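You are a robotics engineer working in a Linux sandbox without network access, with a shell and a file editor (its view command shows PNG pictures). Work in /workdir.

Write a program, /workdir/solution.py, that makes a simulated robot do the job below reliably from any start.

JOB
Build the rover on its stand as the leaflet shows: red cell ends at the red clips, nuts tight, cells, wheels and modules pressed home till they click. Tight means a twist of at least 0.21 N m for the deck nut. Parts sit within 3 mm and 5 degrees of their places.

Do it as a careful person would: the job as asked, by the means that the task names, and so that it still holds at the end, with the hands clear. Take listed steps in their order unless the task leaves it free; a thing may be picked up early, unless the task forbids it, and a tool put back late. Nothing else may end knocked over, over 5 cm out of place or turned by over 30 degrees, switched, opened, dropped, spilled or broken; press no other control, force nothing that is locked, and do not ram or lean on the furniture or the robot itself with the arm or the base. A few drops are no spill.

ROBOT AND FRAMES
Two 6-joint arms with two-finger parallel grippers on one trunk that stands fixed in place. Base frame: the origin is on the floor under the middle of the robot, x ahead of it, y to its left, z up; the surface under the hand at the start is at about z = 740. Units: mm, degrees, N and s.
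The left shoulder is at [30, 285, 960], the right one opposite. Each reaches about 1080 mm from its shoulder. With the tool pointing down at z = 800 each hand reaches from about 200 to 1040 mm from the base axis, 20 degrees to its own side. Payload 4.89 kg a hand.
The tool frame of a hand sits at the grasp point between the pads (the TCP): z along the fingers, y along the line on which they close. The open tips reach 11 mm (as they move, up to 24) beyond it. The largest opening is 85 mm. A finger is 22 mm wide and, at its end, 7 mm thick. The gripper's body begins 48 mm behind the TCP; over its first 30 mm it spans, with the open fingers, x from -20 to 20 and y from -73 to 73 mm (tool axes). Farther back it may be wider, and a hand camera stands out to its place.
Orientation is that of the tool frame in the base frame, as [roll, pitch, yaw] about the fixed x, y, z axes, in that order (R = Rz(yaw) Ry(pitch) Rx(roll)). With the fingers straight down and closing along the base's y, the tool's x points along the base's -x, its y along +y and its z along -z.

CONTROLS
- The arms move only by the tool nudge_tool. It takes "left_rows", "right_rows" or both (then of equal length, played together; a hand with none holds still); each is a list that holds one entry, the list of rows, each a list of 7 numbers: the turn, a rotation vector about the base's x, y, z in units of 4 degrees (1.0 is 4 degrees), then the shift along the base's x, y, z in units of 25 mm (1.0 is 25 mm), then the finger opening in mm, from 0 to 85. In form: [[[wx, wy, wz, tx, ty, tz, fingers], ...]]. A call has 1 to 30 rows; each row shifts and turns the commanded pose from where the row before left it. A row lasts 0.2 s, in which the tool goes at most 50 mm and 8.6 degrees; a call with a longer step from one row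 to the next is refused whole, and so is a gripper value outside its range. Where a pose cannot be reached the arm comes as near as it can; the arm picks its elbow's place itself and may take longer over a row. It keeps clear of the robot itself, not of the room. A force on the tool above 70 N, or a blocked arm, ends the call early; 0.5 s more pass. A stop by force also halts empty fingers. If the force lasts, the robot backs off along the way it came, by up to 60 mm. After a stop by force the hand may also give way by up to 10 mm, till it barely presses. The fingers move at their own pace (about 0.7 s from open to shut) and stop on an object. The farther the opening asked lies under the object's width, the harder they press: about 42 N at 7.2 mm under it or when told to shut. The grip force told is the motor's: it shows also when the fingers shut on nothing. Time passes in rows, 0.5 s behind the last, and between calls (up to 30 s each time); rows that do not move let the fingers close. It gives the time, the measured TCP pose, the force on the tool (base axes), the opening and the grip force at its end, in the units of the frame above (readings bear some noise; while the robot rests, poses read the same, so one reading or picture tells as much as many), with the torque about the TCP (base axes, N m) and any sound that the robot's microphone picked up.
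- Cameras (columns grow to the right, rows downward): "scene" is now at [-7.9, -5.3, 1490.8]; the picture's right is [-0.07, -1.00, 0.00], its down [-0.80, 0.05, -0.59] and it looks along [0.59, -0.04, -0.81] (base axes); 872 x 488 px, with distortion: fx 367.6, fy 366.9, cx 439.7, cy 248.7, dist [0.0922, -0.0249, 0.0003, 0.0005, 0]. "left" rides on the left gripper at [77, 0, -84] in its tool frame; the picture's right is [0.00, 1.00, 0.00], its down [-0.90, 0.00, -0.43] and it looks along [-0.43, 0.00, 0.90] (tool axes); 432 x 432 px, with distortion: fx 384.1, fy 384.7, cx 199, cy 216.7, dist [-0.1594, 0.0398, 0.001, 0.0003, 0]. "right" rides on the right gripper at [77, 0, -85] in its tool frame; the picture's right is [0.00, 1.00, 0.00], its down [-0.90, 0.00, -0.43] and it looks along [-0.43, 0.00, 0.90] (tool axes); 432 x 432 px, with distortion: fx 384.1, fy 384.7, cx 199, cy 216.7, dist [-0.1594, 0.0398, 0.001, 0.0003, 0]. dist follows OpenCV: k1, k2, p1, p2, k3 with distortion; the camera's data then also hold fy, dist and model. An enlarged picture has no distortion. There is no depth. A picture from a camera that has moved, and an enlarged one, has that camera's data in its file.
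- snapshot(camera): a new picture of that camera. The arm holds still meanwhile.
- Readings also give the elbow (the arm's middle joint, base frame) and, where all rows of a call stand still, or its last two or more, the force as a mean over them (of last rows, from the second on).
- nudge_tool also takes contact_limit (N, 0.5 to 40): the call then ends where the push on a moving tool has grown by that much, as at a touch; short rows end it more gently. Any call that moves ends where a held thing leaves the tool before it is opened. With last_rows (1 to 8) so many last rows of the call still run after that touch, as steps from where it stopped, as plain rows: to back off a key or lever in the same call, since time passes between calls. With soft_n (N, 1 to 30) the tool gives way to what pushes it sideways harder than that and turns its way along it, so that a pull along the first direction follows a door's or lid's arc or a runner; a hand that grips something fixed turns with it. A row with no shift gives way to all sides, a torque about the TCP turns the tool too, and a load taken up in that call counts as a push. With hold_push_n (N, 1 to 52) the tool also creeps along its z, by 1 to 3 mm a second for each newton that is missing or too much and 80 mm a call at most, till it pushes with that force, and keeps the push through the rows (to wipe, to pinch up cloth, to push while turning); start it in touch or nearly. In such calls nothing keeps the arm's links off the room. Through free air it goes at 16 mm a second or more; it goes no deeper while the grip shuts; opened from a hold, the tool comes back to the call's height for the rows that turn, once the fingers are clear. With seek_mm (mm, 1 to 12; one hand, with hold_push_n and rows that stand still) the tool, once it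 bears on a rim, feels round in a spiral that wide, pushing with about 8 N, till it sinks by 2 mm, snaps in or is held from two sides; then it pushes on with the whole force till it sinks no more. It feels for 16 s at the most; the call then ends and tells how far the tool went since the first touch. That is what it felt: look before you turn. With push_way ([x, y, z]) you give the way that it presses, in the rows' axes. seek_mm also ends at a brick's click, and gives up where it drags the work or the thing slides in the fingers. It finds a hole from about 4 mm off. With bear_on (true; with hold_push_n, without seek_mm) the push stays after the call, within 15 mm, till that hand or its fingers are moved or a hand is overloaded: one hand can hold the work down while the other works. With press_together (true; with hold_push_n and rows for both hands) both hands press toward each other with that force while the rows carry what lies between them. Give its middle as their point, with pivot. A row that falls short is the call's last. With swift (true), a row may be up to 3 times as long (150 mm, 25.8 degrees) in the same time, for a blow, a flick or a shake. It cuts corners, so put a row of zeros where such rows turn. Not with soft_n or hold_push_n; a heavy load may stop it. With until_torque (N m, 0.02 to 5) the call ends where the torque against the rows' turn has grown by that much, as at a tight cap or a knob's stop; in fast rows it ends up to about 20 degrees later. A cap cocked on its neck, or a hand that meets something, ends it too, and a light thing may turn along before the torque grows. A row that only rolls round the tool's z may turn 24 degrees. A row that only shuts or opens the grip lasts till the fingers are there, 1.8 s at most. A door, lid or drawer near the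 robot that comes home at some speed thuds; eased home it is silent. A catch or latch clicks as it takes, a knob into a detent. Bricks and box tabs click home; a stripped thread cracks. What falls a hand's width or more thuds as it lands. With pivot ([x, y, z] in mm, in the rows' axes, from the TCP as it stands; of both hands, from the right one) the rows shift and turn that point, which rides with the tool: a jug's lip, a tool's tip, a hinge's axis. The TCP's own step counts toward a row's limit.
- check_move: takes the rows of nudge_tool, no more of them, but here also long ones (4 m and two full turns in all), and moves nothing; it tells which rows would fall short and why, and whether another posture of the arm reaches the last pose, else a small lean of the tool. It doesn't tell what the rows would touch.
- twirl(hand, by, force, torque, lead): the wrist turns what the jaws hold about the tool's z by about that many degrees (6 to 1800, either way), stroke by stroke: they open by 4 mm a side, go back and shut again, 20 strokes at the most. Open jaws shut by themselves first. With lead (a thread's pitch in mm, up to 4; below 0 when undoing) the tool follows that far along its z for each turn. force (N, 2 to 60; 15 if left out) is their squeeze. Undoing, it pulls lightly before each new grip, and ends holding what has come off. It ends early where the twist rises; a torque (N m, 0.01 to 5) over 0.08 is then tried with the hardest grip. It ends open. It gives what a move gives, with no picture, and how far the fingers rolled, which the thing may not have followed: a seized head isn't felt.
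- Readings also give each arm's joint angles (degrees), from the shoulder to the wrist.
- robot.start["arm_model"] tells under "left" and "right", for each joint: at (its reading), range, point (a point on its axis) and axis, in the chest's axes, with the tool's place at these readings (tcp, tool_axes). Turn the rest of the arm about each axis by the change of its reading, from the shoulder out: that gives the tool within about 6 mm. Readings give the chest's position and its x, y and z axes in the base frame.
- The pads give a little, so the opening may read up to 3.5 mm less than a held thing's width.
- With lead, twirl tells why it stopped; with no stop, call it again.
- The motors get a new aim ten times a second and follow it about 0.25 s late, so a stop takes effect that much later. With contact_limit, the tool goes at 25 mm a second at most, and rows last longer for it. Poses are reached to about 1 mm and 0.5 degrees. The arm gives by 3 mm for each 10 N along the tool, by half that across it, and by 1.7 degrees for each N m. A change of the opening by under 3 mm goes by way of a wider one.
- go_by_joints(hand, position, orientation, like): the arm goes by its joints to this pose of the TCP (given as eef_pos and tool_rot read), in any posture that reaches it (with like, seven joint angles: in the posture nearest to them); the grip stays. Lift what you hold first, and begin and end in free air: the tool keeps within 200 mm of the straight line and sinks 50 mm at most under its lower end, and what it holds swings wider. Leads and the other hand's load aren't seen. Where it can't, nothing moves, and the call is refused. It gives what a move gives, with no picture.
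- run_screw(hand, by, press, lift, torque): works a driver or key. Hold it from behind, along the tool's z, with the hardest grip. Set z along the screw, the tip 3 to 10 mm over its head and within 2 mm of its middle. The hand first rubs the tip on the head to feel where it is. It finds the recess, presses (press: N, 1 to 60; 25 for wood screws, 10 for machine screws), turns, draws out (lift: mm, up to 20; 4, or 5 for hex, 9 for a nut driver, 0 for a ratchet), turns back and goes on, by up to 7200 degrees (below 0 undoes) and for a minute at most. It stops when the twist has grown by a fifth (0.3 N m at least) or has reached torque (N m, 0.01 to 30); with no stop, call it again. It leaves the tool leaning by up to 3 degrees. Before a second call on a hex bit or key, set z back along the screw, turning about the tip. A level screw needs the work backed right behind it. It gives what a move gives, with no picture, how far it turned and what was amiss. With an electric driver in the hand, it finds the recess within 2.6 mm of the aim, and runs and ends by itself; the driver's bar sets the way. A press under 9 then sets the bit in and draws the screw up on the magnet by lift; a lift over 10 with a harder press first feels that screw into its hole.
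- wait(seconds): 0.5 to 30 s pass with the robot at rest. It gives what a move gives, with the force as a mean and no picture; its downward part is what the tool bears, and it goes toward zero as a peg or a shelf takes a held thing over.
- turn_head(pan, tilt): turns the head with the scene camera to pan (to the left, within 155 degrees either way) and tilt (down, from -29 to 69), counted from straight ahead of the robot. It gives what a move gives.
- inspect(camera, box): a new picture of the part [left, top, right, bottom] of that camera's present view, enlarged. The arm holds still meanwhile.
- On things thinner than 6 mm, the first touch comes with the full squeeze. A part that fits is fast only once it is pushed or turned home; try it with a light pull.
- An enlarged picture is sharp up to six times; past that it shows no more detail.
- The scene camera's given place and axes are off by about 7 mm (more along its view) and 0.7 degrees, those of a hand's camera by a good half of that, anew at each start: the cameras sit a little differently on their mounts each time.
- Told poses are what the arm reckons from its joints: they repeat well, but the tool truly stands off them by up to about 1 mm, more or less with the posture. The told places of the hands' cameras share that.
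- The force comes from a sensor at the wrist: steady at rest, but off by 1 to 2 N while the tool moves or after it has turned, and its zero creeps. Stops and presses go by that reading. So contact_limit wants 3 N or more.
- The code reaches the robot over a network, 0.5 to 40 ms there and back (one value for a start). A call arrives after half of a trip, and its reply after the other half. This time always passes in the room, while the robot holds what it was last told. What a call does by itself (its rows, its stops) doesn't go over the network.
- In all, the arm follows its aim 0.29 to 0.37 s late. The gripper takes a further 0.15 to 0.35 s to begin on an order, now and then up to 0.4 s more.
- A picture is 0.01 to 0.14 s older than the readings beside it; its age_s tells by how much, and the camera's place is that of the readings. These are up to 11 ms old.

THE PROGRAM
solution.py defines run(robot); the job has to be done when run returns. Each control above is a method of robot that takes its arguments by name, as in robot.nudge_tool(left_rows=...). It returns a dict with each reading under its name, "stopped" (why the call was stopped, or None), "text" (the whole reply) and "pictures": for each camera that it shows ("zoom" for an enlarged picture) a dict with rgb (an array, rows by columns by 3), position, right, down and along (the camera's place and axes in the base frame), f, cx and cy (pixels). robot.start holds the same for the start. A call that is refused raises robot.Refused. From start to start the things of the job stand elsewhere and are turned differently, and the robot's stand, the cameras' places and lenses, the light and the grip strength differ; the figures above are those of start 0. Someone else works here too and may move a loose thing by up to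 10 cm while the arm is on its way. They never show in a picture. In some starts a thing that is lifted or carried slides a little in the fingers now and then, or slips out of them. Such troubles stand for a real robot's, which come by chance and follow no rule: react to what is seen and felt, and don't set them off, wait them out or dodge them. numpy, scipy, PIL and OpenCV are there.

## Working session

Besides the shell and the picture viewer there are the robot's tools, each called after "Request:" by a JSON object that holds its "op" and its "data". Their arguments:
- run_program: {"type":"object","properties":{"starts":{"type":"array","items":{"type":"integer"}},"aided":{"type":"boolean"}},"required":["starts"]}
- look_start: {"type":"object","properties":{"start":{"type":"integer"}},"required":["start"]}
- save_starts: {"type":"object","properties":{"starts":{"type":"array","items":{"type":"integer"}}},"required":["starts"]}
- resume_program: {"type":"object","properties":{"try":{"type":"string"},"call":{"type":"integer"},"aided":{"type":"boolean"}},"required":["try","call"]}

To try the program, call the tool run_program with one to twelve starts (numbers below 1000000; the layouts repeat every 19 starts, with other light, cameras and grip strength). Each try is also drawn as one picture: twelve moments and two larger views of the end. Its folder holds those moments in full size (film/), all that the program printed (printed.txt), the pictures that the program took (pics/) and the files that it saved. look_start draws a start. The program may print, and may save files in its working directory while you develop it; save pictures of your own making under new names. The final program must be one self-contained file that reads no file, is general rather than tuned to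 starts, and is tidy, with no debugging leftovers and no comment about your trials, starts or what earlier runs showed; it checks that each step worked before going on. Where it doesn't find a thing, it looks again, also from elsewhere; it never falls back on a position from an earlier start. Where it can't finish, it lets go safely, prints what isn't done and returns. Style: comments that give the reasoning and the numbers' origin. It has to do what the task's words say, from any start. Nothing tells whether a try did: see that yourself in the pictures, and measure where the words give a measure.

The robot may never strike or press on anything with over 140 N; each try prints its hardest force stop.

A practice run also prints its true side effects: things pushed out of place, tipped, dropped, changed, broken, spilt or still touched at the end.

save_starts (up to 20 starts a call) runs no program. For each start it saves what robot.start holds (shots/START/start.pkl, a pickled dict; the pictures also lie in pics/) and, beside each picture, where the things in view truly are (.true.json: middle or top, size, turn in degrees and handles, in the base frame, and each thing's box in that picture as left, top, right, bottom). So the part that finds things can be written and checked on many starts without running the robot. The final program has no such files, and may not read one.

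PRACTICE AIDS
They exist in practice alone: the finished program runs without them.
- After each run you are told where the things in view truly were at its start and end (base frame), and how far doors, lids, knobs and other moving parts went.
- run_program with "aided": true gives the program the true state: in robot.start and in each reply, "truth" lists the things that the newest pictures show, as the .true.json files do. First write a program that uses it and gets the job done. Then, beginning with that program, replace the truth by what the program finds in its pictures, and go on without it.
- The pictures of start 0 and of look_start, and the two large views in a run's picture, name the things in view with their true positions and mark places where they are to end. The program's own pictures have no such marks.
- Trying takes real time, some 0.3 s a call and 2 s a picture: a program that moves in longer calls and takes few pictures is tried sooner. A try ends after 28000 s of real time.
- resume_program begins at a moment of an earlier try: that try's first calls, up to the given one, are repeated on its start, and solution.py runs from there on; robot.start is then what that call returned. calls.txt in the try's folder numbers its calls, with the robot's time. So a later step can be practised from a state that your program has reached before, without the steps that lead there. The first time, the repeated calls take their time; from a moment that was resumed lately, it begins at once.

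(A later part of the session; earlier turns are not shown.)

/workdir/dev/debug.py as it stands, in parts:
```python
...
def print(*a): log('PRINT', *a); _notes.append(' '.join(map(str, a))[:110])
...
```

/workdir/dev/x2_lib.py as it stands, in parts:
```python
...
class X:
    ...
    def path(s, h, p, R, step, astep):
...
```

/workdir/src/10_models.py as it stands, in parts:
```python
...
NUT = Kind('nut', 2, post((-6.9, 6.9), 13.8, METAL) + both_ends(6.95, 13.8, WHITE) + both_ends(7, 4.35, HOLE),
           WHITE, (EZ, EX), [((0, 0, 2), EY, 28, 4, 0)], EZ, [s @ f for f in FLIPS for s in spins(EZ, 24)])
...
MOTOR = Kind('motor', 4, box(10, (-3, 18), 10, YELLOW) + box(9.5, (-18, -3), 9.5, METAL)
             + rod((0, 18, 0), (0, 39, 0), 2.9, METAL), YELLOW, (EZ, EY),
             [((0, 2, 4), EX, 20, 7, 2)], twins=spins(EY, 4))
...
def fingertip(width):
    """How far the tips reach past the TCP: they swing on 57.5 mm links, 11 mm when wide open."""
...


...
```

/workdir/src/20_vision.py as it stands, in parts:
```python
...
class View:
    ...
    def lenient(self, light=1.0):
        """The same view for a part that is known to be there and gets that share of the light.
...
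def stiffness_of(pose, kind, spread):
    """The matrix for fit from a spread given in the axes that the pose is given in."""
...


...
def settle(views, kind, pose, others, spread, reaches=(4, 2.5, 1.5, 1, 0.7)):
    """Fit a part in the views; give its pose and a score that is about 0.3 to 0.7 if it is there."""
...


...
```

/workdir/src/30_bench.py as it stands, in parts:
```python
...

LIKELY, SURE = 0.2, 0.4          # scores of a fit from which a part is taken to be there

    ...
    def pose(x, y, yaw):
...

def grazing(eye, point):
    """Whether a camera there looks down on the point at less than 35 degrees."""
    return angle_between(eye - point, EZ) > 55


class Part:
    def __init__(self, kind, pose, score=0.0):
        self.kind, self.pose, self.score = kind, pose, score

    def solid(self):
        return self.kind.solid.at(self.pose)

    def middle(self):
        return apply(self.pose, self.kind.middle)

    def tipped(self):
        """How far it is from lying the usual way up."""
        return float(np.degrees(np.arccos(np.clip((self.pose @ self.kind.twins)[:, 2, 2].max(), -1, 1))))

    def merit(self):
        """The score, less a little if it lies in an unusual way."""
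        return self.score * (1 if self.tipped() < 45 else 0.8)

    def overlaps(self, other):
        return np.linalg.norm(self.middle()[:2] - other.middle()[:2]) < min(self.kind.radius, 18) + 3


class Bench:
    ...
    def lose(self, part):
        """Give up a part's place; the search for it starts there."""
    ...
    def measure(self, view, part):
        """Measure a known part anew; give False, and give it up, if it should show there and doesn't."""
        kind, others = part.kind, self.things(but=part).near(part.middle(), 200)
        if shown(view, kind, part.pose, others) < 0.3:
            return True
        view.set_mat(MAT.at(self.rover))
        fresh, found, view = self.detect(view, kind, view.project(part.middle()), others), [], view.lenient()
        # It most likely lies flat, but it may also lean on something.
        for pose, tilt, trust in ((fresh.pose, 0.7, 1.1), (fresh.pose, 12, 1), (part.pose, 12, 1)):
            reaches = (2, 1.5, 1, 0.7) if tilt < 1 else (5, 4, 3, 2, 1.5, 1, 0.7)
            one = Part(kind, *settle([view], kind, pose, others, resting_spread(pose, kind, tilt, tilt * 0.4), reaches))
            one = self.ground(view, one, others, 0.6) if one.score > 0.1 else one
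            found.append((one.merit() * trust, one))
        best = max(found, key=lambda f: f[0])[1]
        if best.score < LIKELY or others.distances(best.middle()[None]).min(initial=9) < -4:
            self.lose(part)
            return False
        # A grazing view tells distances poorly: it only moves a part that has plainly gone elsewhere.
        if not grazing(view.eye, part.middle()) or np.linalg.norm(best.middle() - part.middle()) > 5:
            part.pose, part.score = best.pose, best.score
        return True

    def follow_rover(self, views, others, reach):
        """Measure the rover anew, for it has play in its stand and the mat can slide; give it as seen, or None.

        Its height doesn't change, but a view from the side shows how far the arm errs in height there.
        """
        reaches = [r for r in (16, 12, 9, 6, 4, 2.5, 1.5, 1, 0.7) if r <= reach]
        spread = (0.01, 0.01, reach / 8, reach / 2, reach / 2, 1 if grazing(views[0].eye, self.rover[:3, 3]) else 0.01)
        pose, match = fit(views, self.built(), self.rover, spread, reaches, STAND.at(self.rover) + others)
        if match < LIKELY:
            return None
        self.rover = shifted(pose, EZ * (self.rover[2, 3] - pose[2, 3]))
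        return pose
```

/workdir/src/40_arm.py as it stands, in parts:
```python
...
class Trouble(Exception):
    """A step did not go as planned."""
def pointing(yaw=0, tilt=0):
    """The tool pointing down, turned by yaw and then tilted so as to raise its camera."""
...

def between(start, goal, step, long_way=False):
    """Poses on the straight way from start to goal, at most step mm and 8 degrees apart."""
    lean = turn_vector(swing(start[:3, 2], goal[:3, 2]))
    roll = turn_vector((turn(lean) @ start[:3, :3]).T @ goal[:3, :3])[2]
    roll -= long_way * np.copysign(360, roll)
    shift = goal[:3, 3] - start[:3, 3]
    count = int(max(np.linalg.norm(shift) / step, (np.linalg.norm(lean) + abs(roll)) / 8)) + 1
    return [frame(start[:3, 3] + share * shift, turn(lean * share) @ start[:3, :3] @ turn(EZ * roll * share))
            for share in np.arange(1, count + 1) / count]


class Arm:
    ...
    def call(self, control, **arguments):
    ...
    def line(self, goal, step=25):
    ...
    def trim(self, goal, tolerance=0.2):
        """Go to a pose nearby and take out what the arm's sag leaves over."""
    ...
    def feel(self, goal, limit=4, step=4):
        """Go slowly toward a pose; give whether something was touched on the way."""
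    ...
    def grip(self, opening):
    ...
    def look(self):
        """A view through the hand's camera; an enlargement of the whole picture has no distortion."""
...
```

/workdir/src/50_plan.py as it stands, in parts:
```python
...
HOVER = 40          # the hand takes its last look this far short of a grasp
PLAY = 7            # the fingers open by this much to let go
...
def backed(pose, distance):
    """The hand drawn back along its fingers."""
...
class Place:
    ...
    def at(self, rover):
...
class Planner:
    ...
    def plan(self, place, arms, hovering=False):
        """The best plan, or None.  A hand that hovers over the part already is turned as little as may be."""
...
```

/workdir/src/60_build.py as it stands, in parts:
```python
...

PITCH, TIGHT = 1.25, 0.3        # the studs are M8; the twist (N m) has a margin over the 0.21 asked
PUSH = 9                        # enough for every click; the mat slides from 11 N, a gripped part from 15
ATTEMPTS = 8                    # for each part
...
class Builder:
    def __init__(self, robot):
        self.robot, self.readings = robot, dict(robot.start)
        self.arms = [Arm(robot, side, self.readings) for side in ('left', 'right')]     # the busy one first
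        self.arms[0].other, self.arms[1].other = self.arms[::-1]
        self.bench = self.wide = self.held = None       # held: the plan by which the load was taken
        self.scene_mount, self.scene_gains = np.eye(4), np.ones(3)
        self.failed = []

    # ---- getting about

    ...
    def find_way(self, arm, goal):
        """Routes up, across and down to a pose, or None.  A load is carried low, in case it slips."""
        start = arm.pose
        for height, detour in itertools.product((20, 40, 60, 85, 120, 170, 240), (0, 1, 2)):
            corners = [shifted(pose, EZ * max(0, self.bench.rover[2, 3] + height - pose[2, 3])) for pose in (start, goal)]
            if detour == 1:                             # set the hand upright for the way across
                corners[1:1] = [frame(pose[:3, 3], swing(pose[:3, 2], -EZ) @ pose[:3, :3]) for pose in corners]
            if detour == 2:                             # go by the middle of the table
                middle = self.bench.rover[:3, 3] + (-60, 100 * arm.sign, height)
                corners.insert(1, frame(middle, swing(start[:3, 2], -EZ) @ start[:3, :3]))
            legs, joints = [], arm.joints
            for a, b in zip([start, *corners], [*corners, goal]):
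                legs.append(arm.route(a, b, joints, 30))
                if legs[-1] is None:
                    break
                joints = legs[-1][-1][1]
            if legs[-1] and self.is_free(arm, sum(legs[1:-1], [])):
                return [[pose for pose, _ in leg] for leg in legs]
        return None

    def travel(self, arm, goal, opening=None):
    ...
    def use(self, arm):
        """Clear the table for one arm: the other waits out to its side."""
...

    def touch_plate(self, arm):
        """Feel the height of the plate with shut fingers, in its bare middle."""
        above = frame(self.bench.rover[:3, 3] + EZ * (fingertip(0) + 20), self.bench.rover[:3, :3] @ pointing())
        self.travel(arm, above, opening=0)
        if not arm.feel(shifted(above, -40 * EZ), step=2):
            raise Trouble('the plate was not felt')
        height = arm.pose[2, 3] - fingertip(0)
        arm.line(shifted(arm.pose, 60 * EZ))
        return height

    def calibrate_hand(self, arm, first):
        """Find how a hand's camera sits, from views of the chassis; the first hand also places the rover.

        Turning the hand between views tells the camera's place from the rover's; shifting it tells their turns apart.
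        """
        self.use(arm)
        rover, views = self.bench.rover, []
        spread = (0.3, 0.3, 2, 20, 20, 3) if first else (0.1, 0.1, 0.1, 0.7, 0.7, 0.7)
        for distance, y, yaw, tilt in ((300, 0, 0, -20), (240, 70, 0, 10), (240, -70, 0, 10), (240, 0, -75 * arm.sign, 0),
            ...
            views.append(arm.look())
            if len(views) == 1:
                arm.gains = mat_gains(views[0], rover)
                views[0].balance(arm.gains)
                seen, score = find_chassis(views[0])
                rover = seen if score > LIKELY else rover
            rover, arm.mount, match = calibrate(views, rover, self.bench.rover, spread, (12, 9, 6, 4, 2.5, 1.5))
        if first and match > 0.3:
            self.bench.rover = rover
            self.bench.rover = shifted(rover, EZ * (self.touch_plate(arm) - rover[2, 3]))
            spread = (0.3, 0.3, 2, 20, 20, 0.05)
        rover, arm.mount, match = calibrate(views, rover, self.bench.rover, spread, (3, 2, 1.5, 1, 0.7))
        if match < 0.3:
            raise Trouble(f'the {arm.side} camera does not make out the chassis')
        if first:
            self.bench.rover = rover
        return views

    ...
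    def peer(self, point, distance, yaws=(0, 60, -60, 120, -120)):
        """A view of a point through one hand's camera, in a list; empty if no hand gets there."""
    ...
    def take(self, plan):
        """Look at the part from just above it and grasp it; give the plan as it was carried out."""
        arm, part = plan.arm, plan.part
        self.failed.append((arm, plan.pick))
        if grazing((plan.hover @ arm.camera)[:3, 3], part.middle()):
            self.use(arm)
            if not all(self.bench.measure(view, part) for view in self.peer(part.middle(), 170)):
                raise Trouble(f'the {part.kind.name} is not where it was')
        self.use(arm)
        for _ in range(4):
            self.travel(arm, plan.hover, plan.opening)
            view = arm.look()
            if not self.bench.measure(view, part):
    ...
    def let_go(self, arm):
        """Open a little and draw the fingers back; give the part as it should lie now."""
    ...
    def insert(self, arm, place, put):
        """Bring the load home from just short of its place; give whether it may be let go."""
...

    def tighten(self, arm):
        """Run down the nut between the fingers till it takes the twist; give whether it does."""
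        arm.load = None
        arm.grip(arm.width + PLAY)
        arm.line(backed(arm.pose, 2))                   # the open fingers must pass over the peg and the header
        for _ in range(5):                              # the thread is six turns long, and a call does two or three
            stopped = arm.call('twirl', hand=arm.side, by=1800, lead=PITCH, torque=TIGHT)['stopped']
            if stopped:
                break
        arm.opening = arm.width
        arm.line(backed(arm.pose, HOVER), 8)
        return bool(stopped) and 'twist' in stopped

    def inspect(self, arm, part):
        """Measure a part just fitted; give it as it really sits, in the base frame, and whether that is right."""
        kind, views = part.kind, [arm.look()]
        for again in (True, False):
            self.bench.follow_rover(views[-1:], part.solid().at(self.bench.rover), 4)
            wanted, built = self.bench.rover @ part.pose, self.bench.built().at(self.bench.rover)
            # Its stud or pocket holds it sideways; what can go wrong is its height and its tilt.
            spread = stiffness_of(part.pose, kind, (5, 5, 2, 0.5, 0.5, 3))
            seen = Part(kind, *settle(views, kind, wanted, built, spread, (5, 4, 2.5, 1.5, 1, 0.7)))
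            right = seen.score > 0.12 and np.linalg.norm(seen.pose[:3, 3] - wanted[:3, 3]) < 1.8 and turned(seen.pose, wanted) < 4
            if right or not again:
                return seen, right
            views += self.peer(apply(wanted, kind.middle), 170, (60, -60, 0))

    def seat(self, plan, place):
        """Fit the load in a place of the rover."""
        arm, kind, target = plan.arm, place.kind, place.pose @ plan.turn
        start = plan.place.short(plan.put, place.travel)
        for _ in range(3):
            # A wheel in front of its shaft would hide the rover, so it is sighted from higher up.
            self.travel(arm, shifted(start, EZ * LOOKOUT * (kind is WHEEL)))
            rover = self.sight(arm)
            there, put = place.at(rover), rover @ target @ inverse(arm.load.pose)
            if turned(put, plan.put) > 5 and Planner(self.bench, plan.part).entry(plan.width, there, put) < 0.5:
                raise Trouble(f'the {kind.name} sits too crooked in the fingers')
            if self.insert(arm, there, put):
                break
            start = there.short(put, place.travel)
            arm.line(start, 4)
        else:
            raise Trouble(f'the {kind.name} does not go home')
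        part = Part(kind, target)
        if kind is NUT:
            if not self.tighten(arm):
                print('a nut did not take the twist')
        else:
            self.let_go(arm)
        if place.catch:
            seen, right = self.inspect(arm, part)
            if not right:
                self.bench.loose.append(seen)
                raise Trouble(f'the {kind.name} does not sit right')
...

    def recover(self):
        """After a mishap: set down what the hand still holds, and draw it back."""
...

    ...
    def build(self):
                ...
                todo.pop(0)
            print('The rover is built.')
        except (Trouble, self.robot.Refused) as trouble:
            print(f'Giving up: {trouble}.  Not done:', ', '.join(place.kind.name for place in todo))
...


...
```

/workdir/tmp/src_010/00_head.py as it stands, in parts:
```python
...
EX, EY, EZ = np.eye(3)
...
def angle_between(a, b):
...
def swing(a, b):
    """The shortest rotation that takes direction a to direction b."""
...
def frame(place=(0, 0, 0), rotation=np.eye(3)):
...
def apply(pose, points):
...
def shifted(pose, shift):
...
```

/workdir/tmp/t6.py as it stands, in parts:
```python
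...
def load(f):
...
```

View /workdir/tmp/v.png

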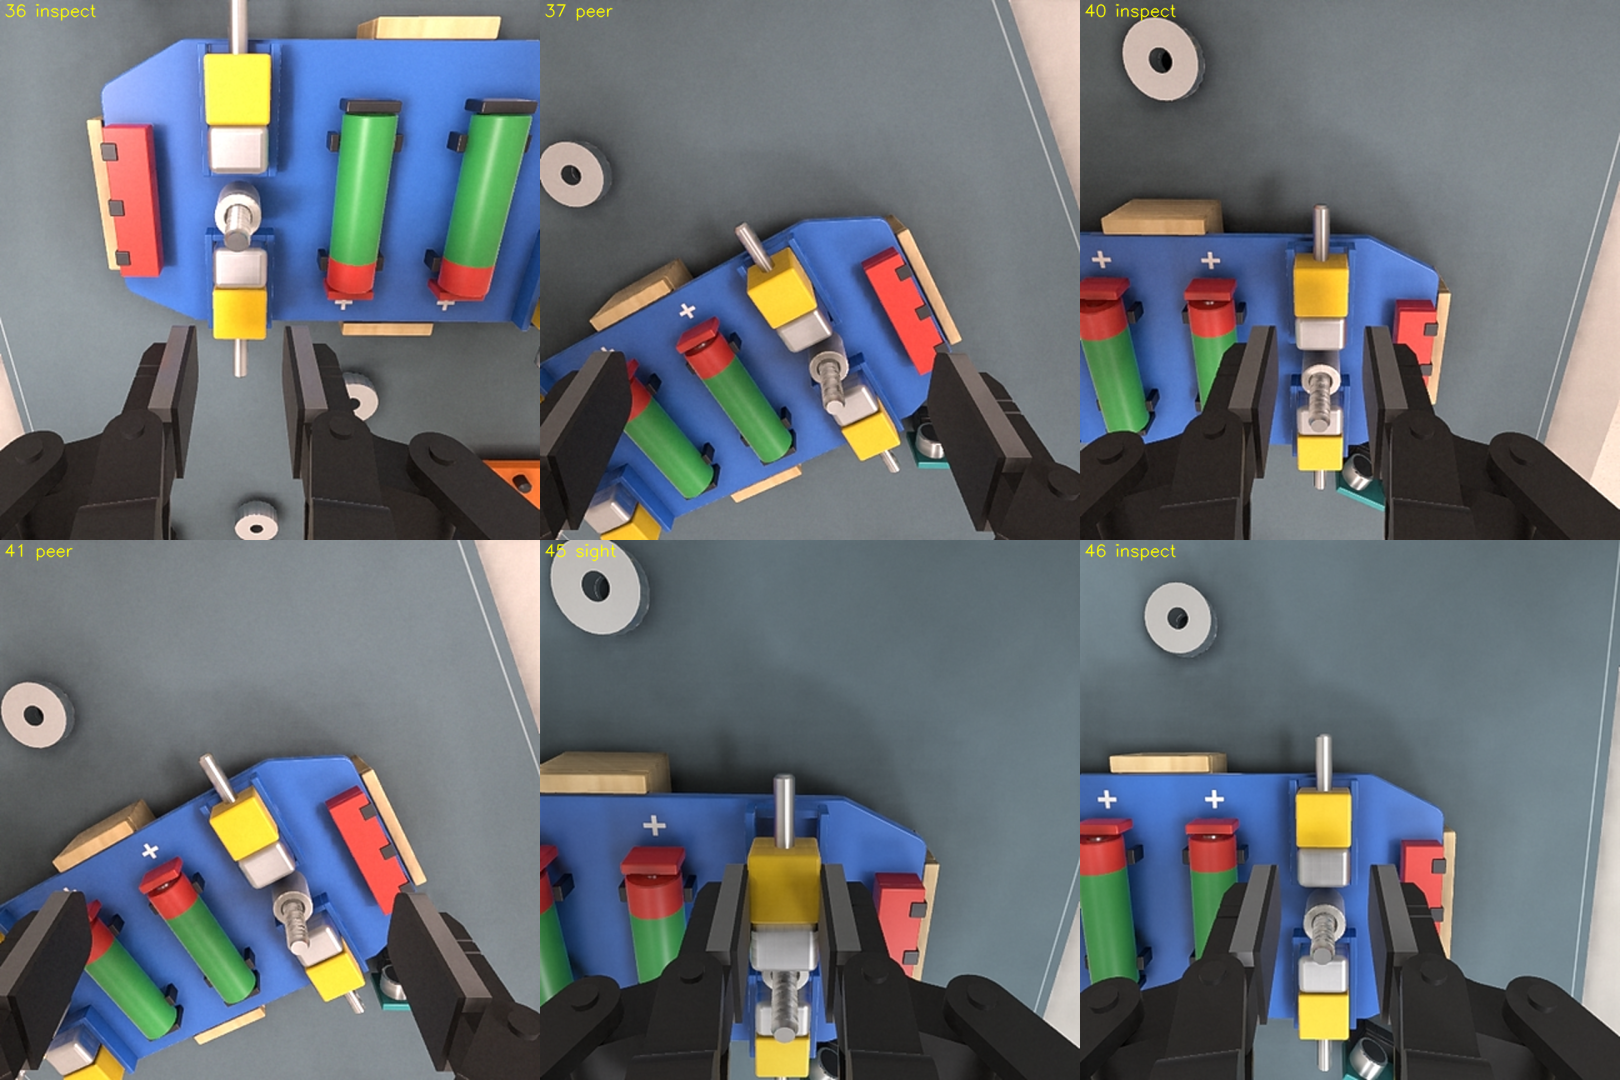

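```bash
cd /workdir && export OMP_NUM_THREADS=1 && cat > dev/sub.py <<'E'
def sub(p,a,b):
    p='/workdir/src/'+p if '/' not in p else p
    s=open(p).read(); assert s.count(a)==1,(p,a[:80],s.count(a)); open(p,'w').write(s.replace(a,b))
def between(p,start,end,new):
    p='/workdir/src/'+p if '/' not in p else p
    s=open(p).read(); assert s.count(start)==1,(start,s.count(start)); i=s.index(start); j=s.index(end,i+len(start)); open(p,'w').write(s[:i]+new+s[j:])
E
python3 - <<'E'
import sys; sys.path.insert(0,'dev')
from sub import *
p='30_bench.py'
between(p,'def grazing(eye, point):','class Part:','''def grazing(sight):
    """Whether a line of sight goes down at less than 35 degrees."""
    return angle_between(sight, -EZ) > 55


''')
sub(p,"not grazing(view.eye, part.middle())","not grazing(part.middle() - view.eye)")
sub(p,"grazing(views[0].eye, self.rover[:3, 3])","grazing(views[0].pose[:3, 2])")
p='60_build.py'
sub(p,"grazing((plan.hover @ arm.camera)[:3, 3], part.middle())","grazing(part.middle() - (plan.hover @ arm.camera)[:3, 3])")
between(p,'    def touch_plate(self, arm):','    def calibrate_hand','''    def touch(self, arm, point, reach):
        """Feel with shut fingers for a top within reach of that point's height; give how much higher it is."""
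        above = frame(point + EZ * (fingertip(0) + reach), upright(arm.pose))
        self.travel(arm, above, opening=0)
        felt = arm.feel(shifted(above, -2 * reach * EZ), step=2)
        rise = arm.pose[2, 3] - fingertip(0) - point[2]
        arm.line(backed(arm.pose, HOVER))
        if not felt:
            raise Trouble('nothing was felt where something should be')
        return rise

''')
sub(p,'''            self.bench.rover = rover
            self.bench.rover = shifted(rover, EZ * (self.touch_plate(arm) - rover[2, 3]))
''','''            self.bench.rover = rover
            self.travel(arm, frame(rover[:3, 3] + 100 * EZ, pointing()))
            self.bench.rover = shifted(rover, EZ * self.touch(arm, rover[:3, 3], 20))   # the plate's middle is bare
''')
sub(p,"[frame(pose[:3, 3], swing(pose[:3, 2], -EZ) @ pose[:3, :3]) for pose in corners]","[frame(pose[:3, 3], upright(pose)) for pose in corners]")
sub(p,"frame(middle, swing(start[:3, 2], -EZ) @ start[:3, :3])","frame(middle, upright(start))")
sub('40_arm.py','''def between(start''','''def upright(pose):
    """The nearest rotation in which the tool points straight down."""
    return swing(pose[:3, 2], -EZ) @ pose[:3, :3]


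def between(start''')
between(p,'    def tighten(self, arm):','    def seat(self','''    def inspect(self, arm, part):
        """Measure a part just fitted; give it as it really sits, in the base frame, and whether that is right."""
        kind, views = part.kind, [arm.look()]
        for again in (True, False):
            self.bench.follow_rover(views[-1:], part.solid().at(self.bench.rover), 4)
            wanted, built = self.bench.rover @ part.pose, self.bench.built().at(self.bench.rover)
            # Its stud or pocket holds it sideways; what can go wrong is its height and its tilt.
            spread = stiffness_of(part.pose, kind, (5, 5, 2, 0.5, 0.5, 3))
            seen = Part(kind, *settle([view.lenient() for view in views], kind, wanted, built, spread, (5, 4, 2.5, 1.5, 1, 0.7)))
            rise = (apply(seen.pose, kind.skin) - apply(wanted, kind.skin))[:, 2].max()
            right = seen.score > FAINT and rise < 2.5 + kind.radius / 50
            if right or not again:
                return seen, right
            views += self.peer(apply(wanted, kind.middle), 170, (60, -60, 0))

    def tighten(self, arm, nut):
        """Run the held nut down its stud till it lies on the deck and takes the twist."""
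        spot, arm.load = (arm.pose @ arm.load.pose)[:2, 3], None
        arm.grip(arm.width + PLAY)
        # With their tips at the nut's middle, the open fingers pass over the deck's peg and header.
        level = (self.bench.rover @ nut.pose)[2, 3]
        down = frame((*spot, level + fingertip(28)), upright(arm.pose))
        arm.trim(shifted(down, THREAD * EZ))
        for _ in range(3):
            stopped = None
            for _ in range(5):                          # a call does two or three of the thread's six turns
                left = (arm.pose[2, 3] - down[2, 3] + 1.5) / PITCH * 360
                if not stopped and left > 60:
                    stopped = arm.call('twirl', hand=arm.side, by=min(1800, left), lead=PITCH, torque=TIGHT)['stopped']
            arm.opening = arm.width
            arm.line(backed(arm.pose, HOVER), 8)
            seen, right = self.inspect(arm, nut)
            if right and 'twist' in str(stopped):
                return
            if seen.score < FAINT:
                self.bench.lose(seen)
                raise Trouble('the nut is not on its stud')
            self.use(arm)
            self.travel(arm, shifted(down, EZ * max(0.5, seen.pose[2, 3] - level)), opening=40)
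        self.faults.append('a nut is not tight')        # it can't be lifted off again, so go on without it

    def leave(self, arm, part):
        """Let go of a part that does not click, and see that it has gone all the way down."""
        self.let_go(arm)
        if part.kind is MOTOR:
            # One end may have stayed up on the pocket's wall, which a touch shows better than a picture.
            right = self.touch(arm, apply(self.bench.rover @ part.pose, (0, 0, 0)) + 10 * EZ, 9) < 2
            if right:
                return
            arm.grip(36)
        seen, right = self.inspect(arm, part)
        if part.kind is MOTOR or not right:
            self.bench.loose.append(seen)
            raise Trouble(f'the {part.kind.name} does not sit right')

''')
between(p,"        part = Part(kind, target)\n","    def recover",'''        part = Part(kind, target)
        if kind is NUT:
            self.tighten(arm, part)
        elif place.catch:
            self.leave(arm, part)
        else:
            self.let_go(arm)
        self.bench.fitted.append(part)

''')
sub(p,"PITCH, TIGHT = 1.25, 0.3        # the studs are M8; the twist (N m) has a margin over the 0.21 asked\n",
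"PITCH, THREAD = 1.25, 7.4       # the studs are M8, and a nut meets the thread this far above the deck\nTIGHT = 0.3                     # N m, with a margin over the 0.21 asked\n")
sub(p,"        self.failed = []\n\n","        self.failed, self.faults = [], []\n\n")
sub(p,"            print('The rover is built.')\n","            print('The rover is built' + ''.join(f', but {fault}' for fault in self.faults) + '.')\n")
sub('30_bench.py',"LIKELY, SURE = 0.2, 0.4          # scores of a fit from which a part is taken to be there","FAINT, LIKELY, SURE = 0.1, 0.2, 0.4     # scores of a fit from which a part is taken to be there")
E
sed -n '/    def leave/,$p' src/60_build.py; grep -n "0\.1\b" src/30_bench.py src/60_build.py | cut -c1-170
```

```text
    def leave(self, arm, part):
        """Let go of a part that does not click, and see that it has gone all the way down."""
        self.let_go(arm)
        if part.kind is MOTOR:
            # One end may have stayed up on the pocket's wall, which a touch shows better than a picture.
            right = self.touch(arm, apply(self.bench.rover @ part.pose, (0, 0, 0)) + 10 * EZ, 9) < 2
            if right:
                return
            arm.grip(36)
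        seen, right = self.inspect(arm, part)
        if part.kind is MOTOR or not right:
            self.bench.loose.append(seen)
            raise Trouble(f'the {part.kind.name} does not sit right')

    def seat(self, plan, place):
        """Fit the load in a place of the rover."""
        arm, kind, target = plan.arm, place.kind, place.pose @ plan.turn
        start = plan.place.short(plan.put, place.travel)
        for _ in range(3):
            # A wheel in front of its shaft would hide the rover, so it is sighted from higher up.
            self.travel(arm, shifted(start, EZ * LOOKOUT * (kind is WHEEL)))
            rover = self.sight(arm)
            there, put = place.at(rover), rover @ target @ inverse(arm.load.pose)
            if turned(put, plan.put) > 5 and Planner(self.bench, plan.part).entry(plan.width, there, put) < 0.5:
                raise Trouble(f'the {kind.name} sits too crooked in the fingers')
            if self.insert(arm, there, put):
                break
            start = there.short(put, place.travel)
            arm.line(start, 4)
        else:
            raise Trouble(f'the {kind.name} does not go home')
        part = Part(kind, target)
        if kind is NUT:
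            self.tighten(arm, part)
        elif place.catch:
            self.leave(arm, part)
        else:
            self.let_go(arm)
        self.bench.fitted.append(part)

    def recover(self):
        """After a mishap: set down what the hand still holds, and draw it back."""
        arm = self.arms[0]
        arm.grip(arm.opening)                           # empty fingers close now
        if arm.load and self.held.fits(arm.width):
            return self.lay(arm, shifted(self.held.pick, self.held.slide))
        if arm.load:
            self.bench.lose(Part(arm.load.kind, arm.pose @ arm.load.pose))
            arm.load = None
        arm.grip(max(arm.opening, arm.width + PLAY))
        if arm.pose[2, 3] < self.bench.rover[2, 3] + 80:
            arm.line(backed(arm.pose, HOVER), 8)

    def mount(self, place):
        """Find a part for this place and fit it, going about it anew after each mishap."""
        kind, self.failed = place.kind, []
        for attempt in range(ATTEMPTS):
            try:
                if attempt:
                    self.recover()
                self.hunt([kind], lambda: self.bench.parts(kind))
                if not self.bench.parts(kind):
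                    break
                plan = self.choose(place.at(self.bench.rover))
                if plan:
                    return self.seat(self.take(plan), place)
                self.make_room(kind)
            except Trouble as trouble:
                print(f'{kind.name}: {trouble}')
        raise Trouble(f'no {kind.name} could be fitted')

    def build(self):
        todo = places()
        try:
            self.prepare()
            while todo:
                self.mount(todo[0])
                todo.pop(0)
            print('The rover is built' + ''.join(f', but {fault}' for fault in self.faults) + '.')
        except (Trouble, self.robot.Refused) as trouble:
            print(f'Giving up: {trouble}.  Not done:', ', '.join(place.kind.name for place in todo))
        for step in ([self.recover] if todo and self.bench else []) + [self.raise_hands]:
            try:
                step()
            except (Trouble, self.robot.Refused) as trouble:
                print(f'While clearing the hands: {trouble}')


def run(robot):
    Builder(robot).build()
src/30_bench.py:5:FAINT, LIKELY, SURE = 0.1, 0.2, 0.4     # scores of a fit from which a part is taken to be there
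src/30_bench.py:161:        return Part(kind, *settle([view], kind, pose, others, resting_spread(pose, kind, 1, 0.1), (2, 1.5, 1)))
src/30_bench.py:174:                found.append(self.ground(view, part, near, 2.5) if part.score > 0.1 else part)
src/30_bench.py:195:                if part.score > 0.1 and self.things().distances(part.middle()[None]).min() > 3:
src/30_bench.py:209:            one = self.ground(view, one, others, 0.6) if one.score > 0.1 else one
src/60_build.py:141:        spread = (0.3, 0.3, 2, 20, 20, 3) if first else (0.1, 0.1, 0.1, 0.7, 0.7, 0.7)
src/60_build.py:195:            if max(scores, default=1) < 0.1:
src/60_build.py:353:        if best.score < 0.1:
```

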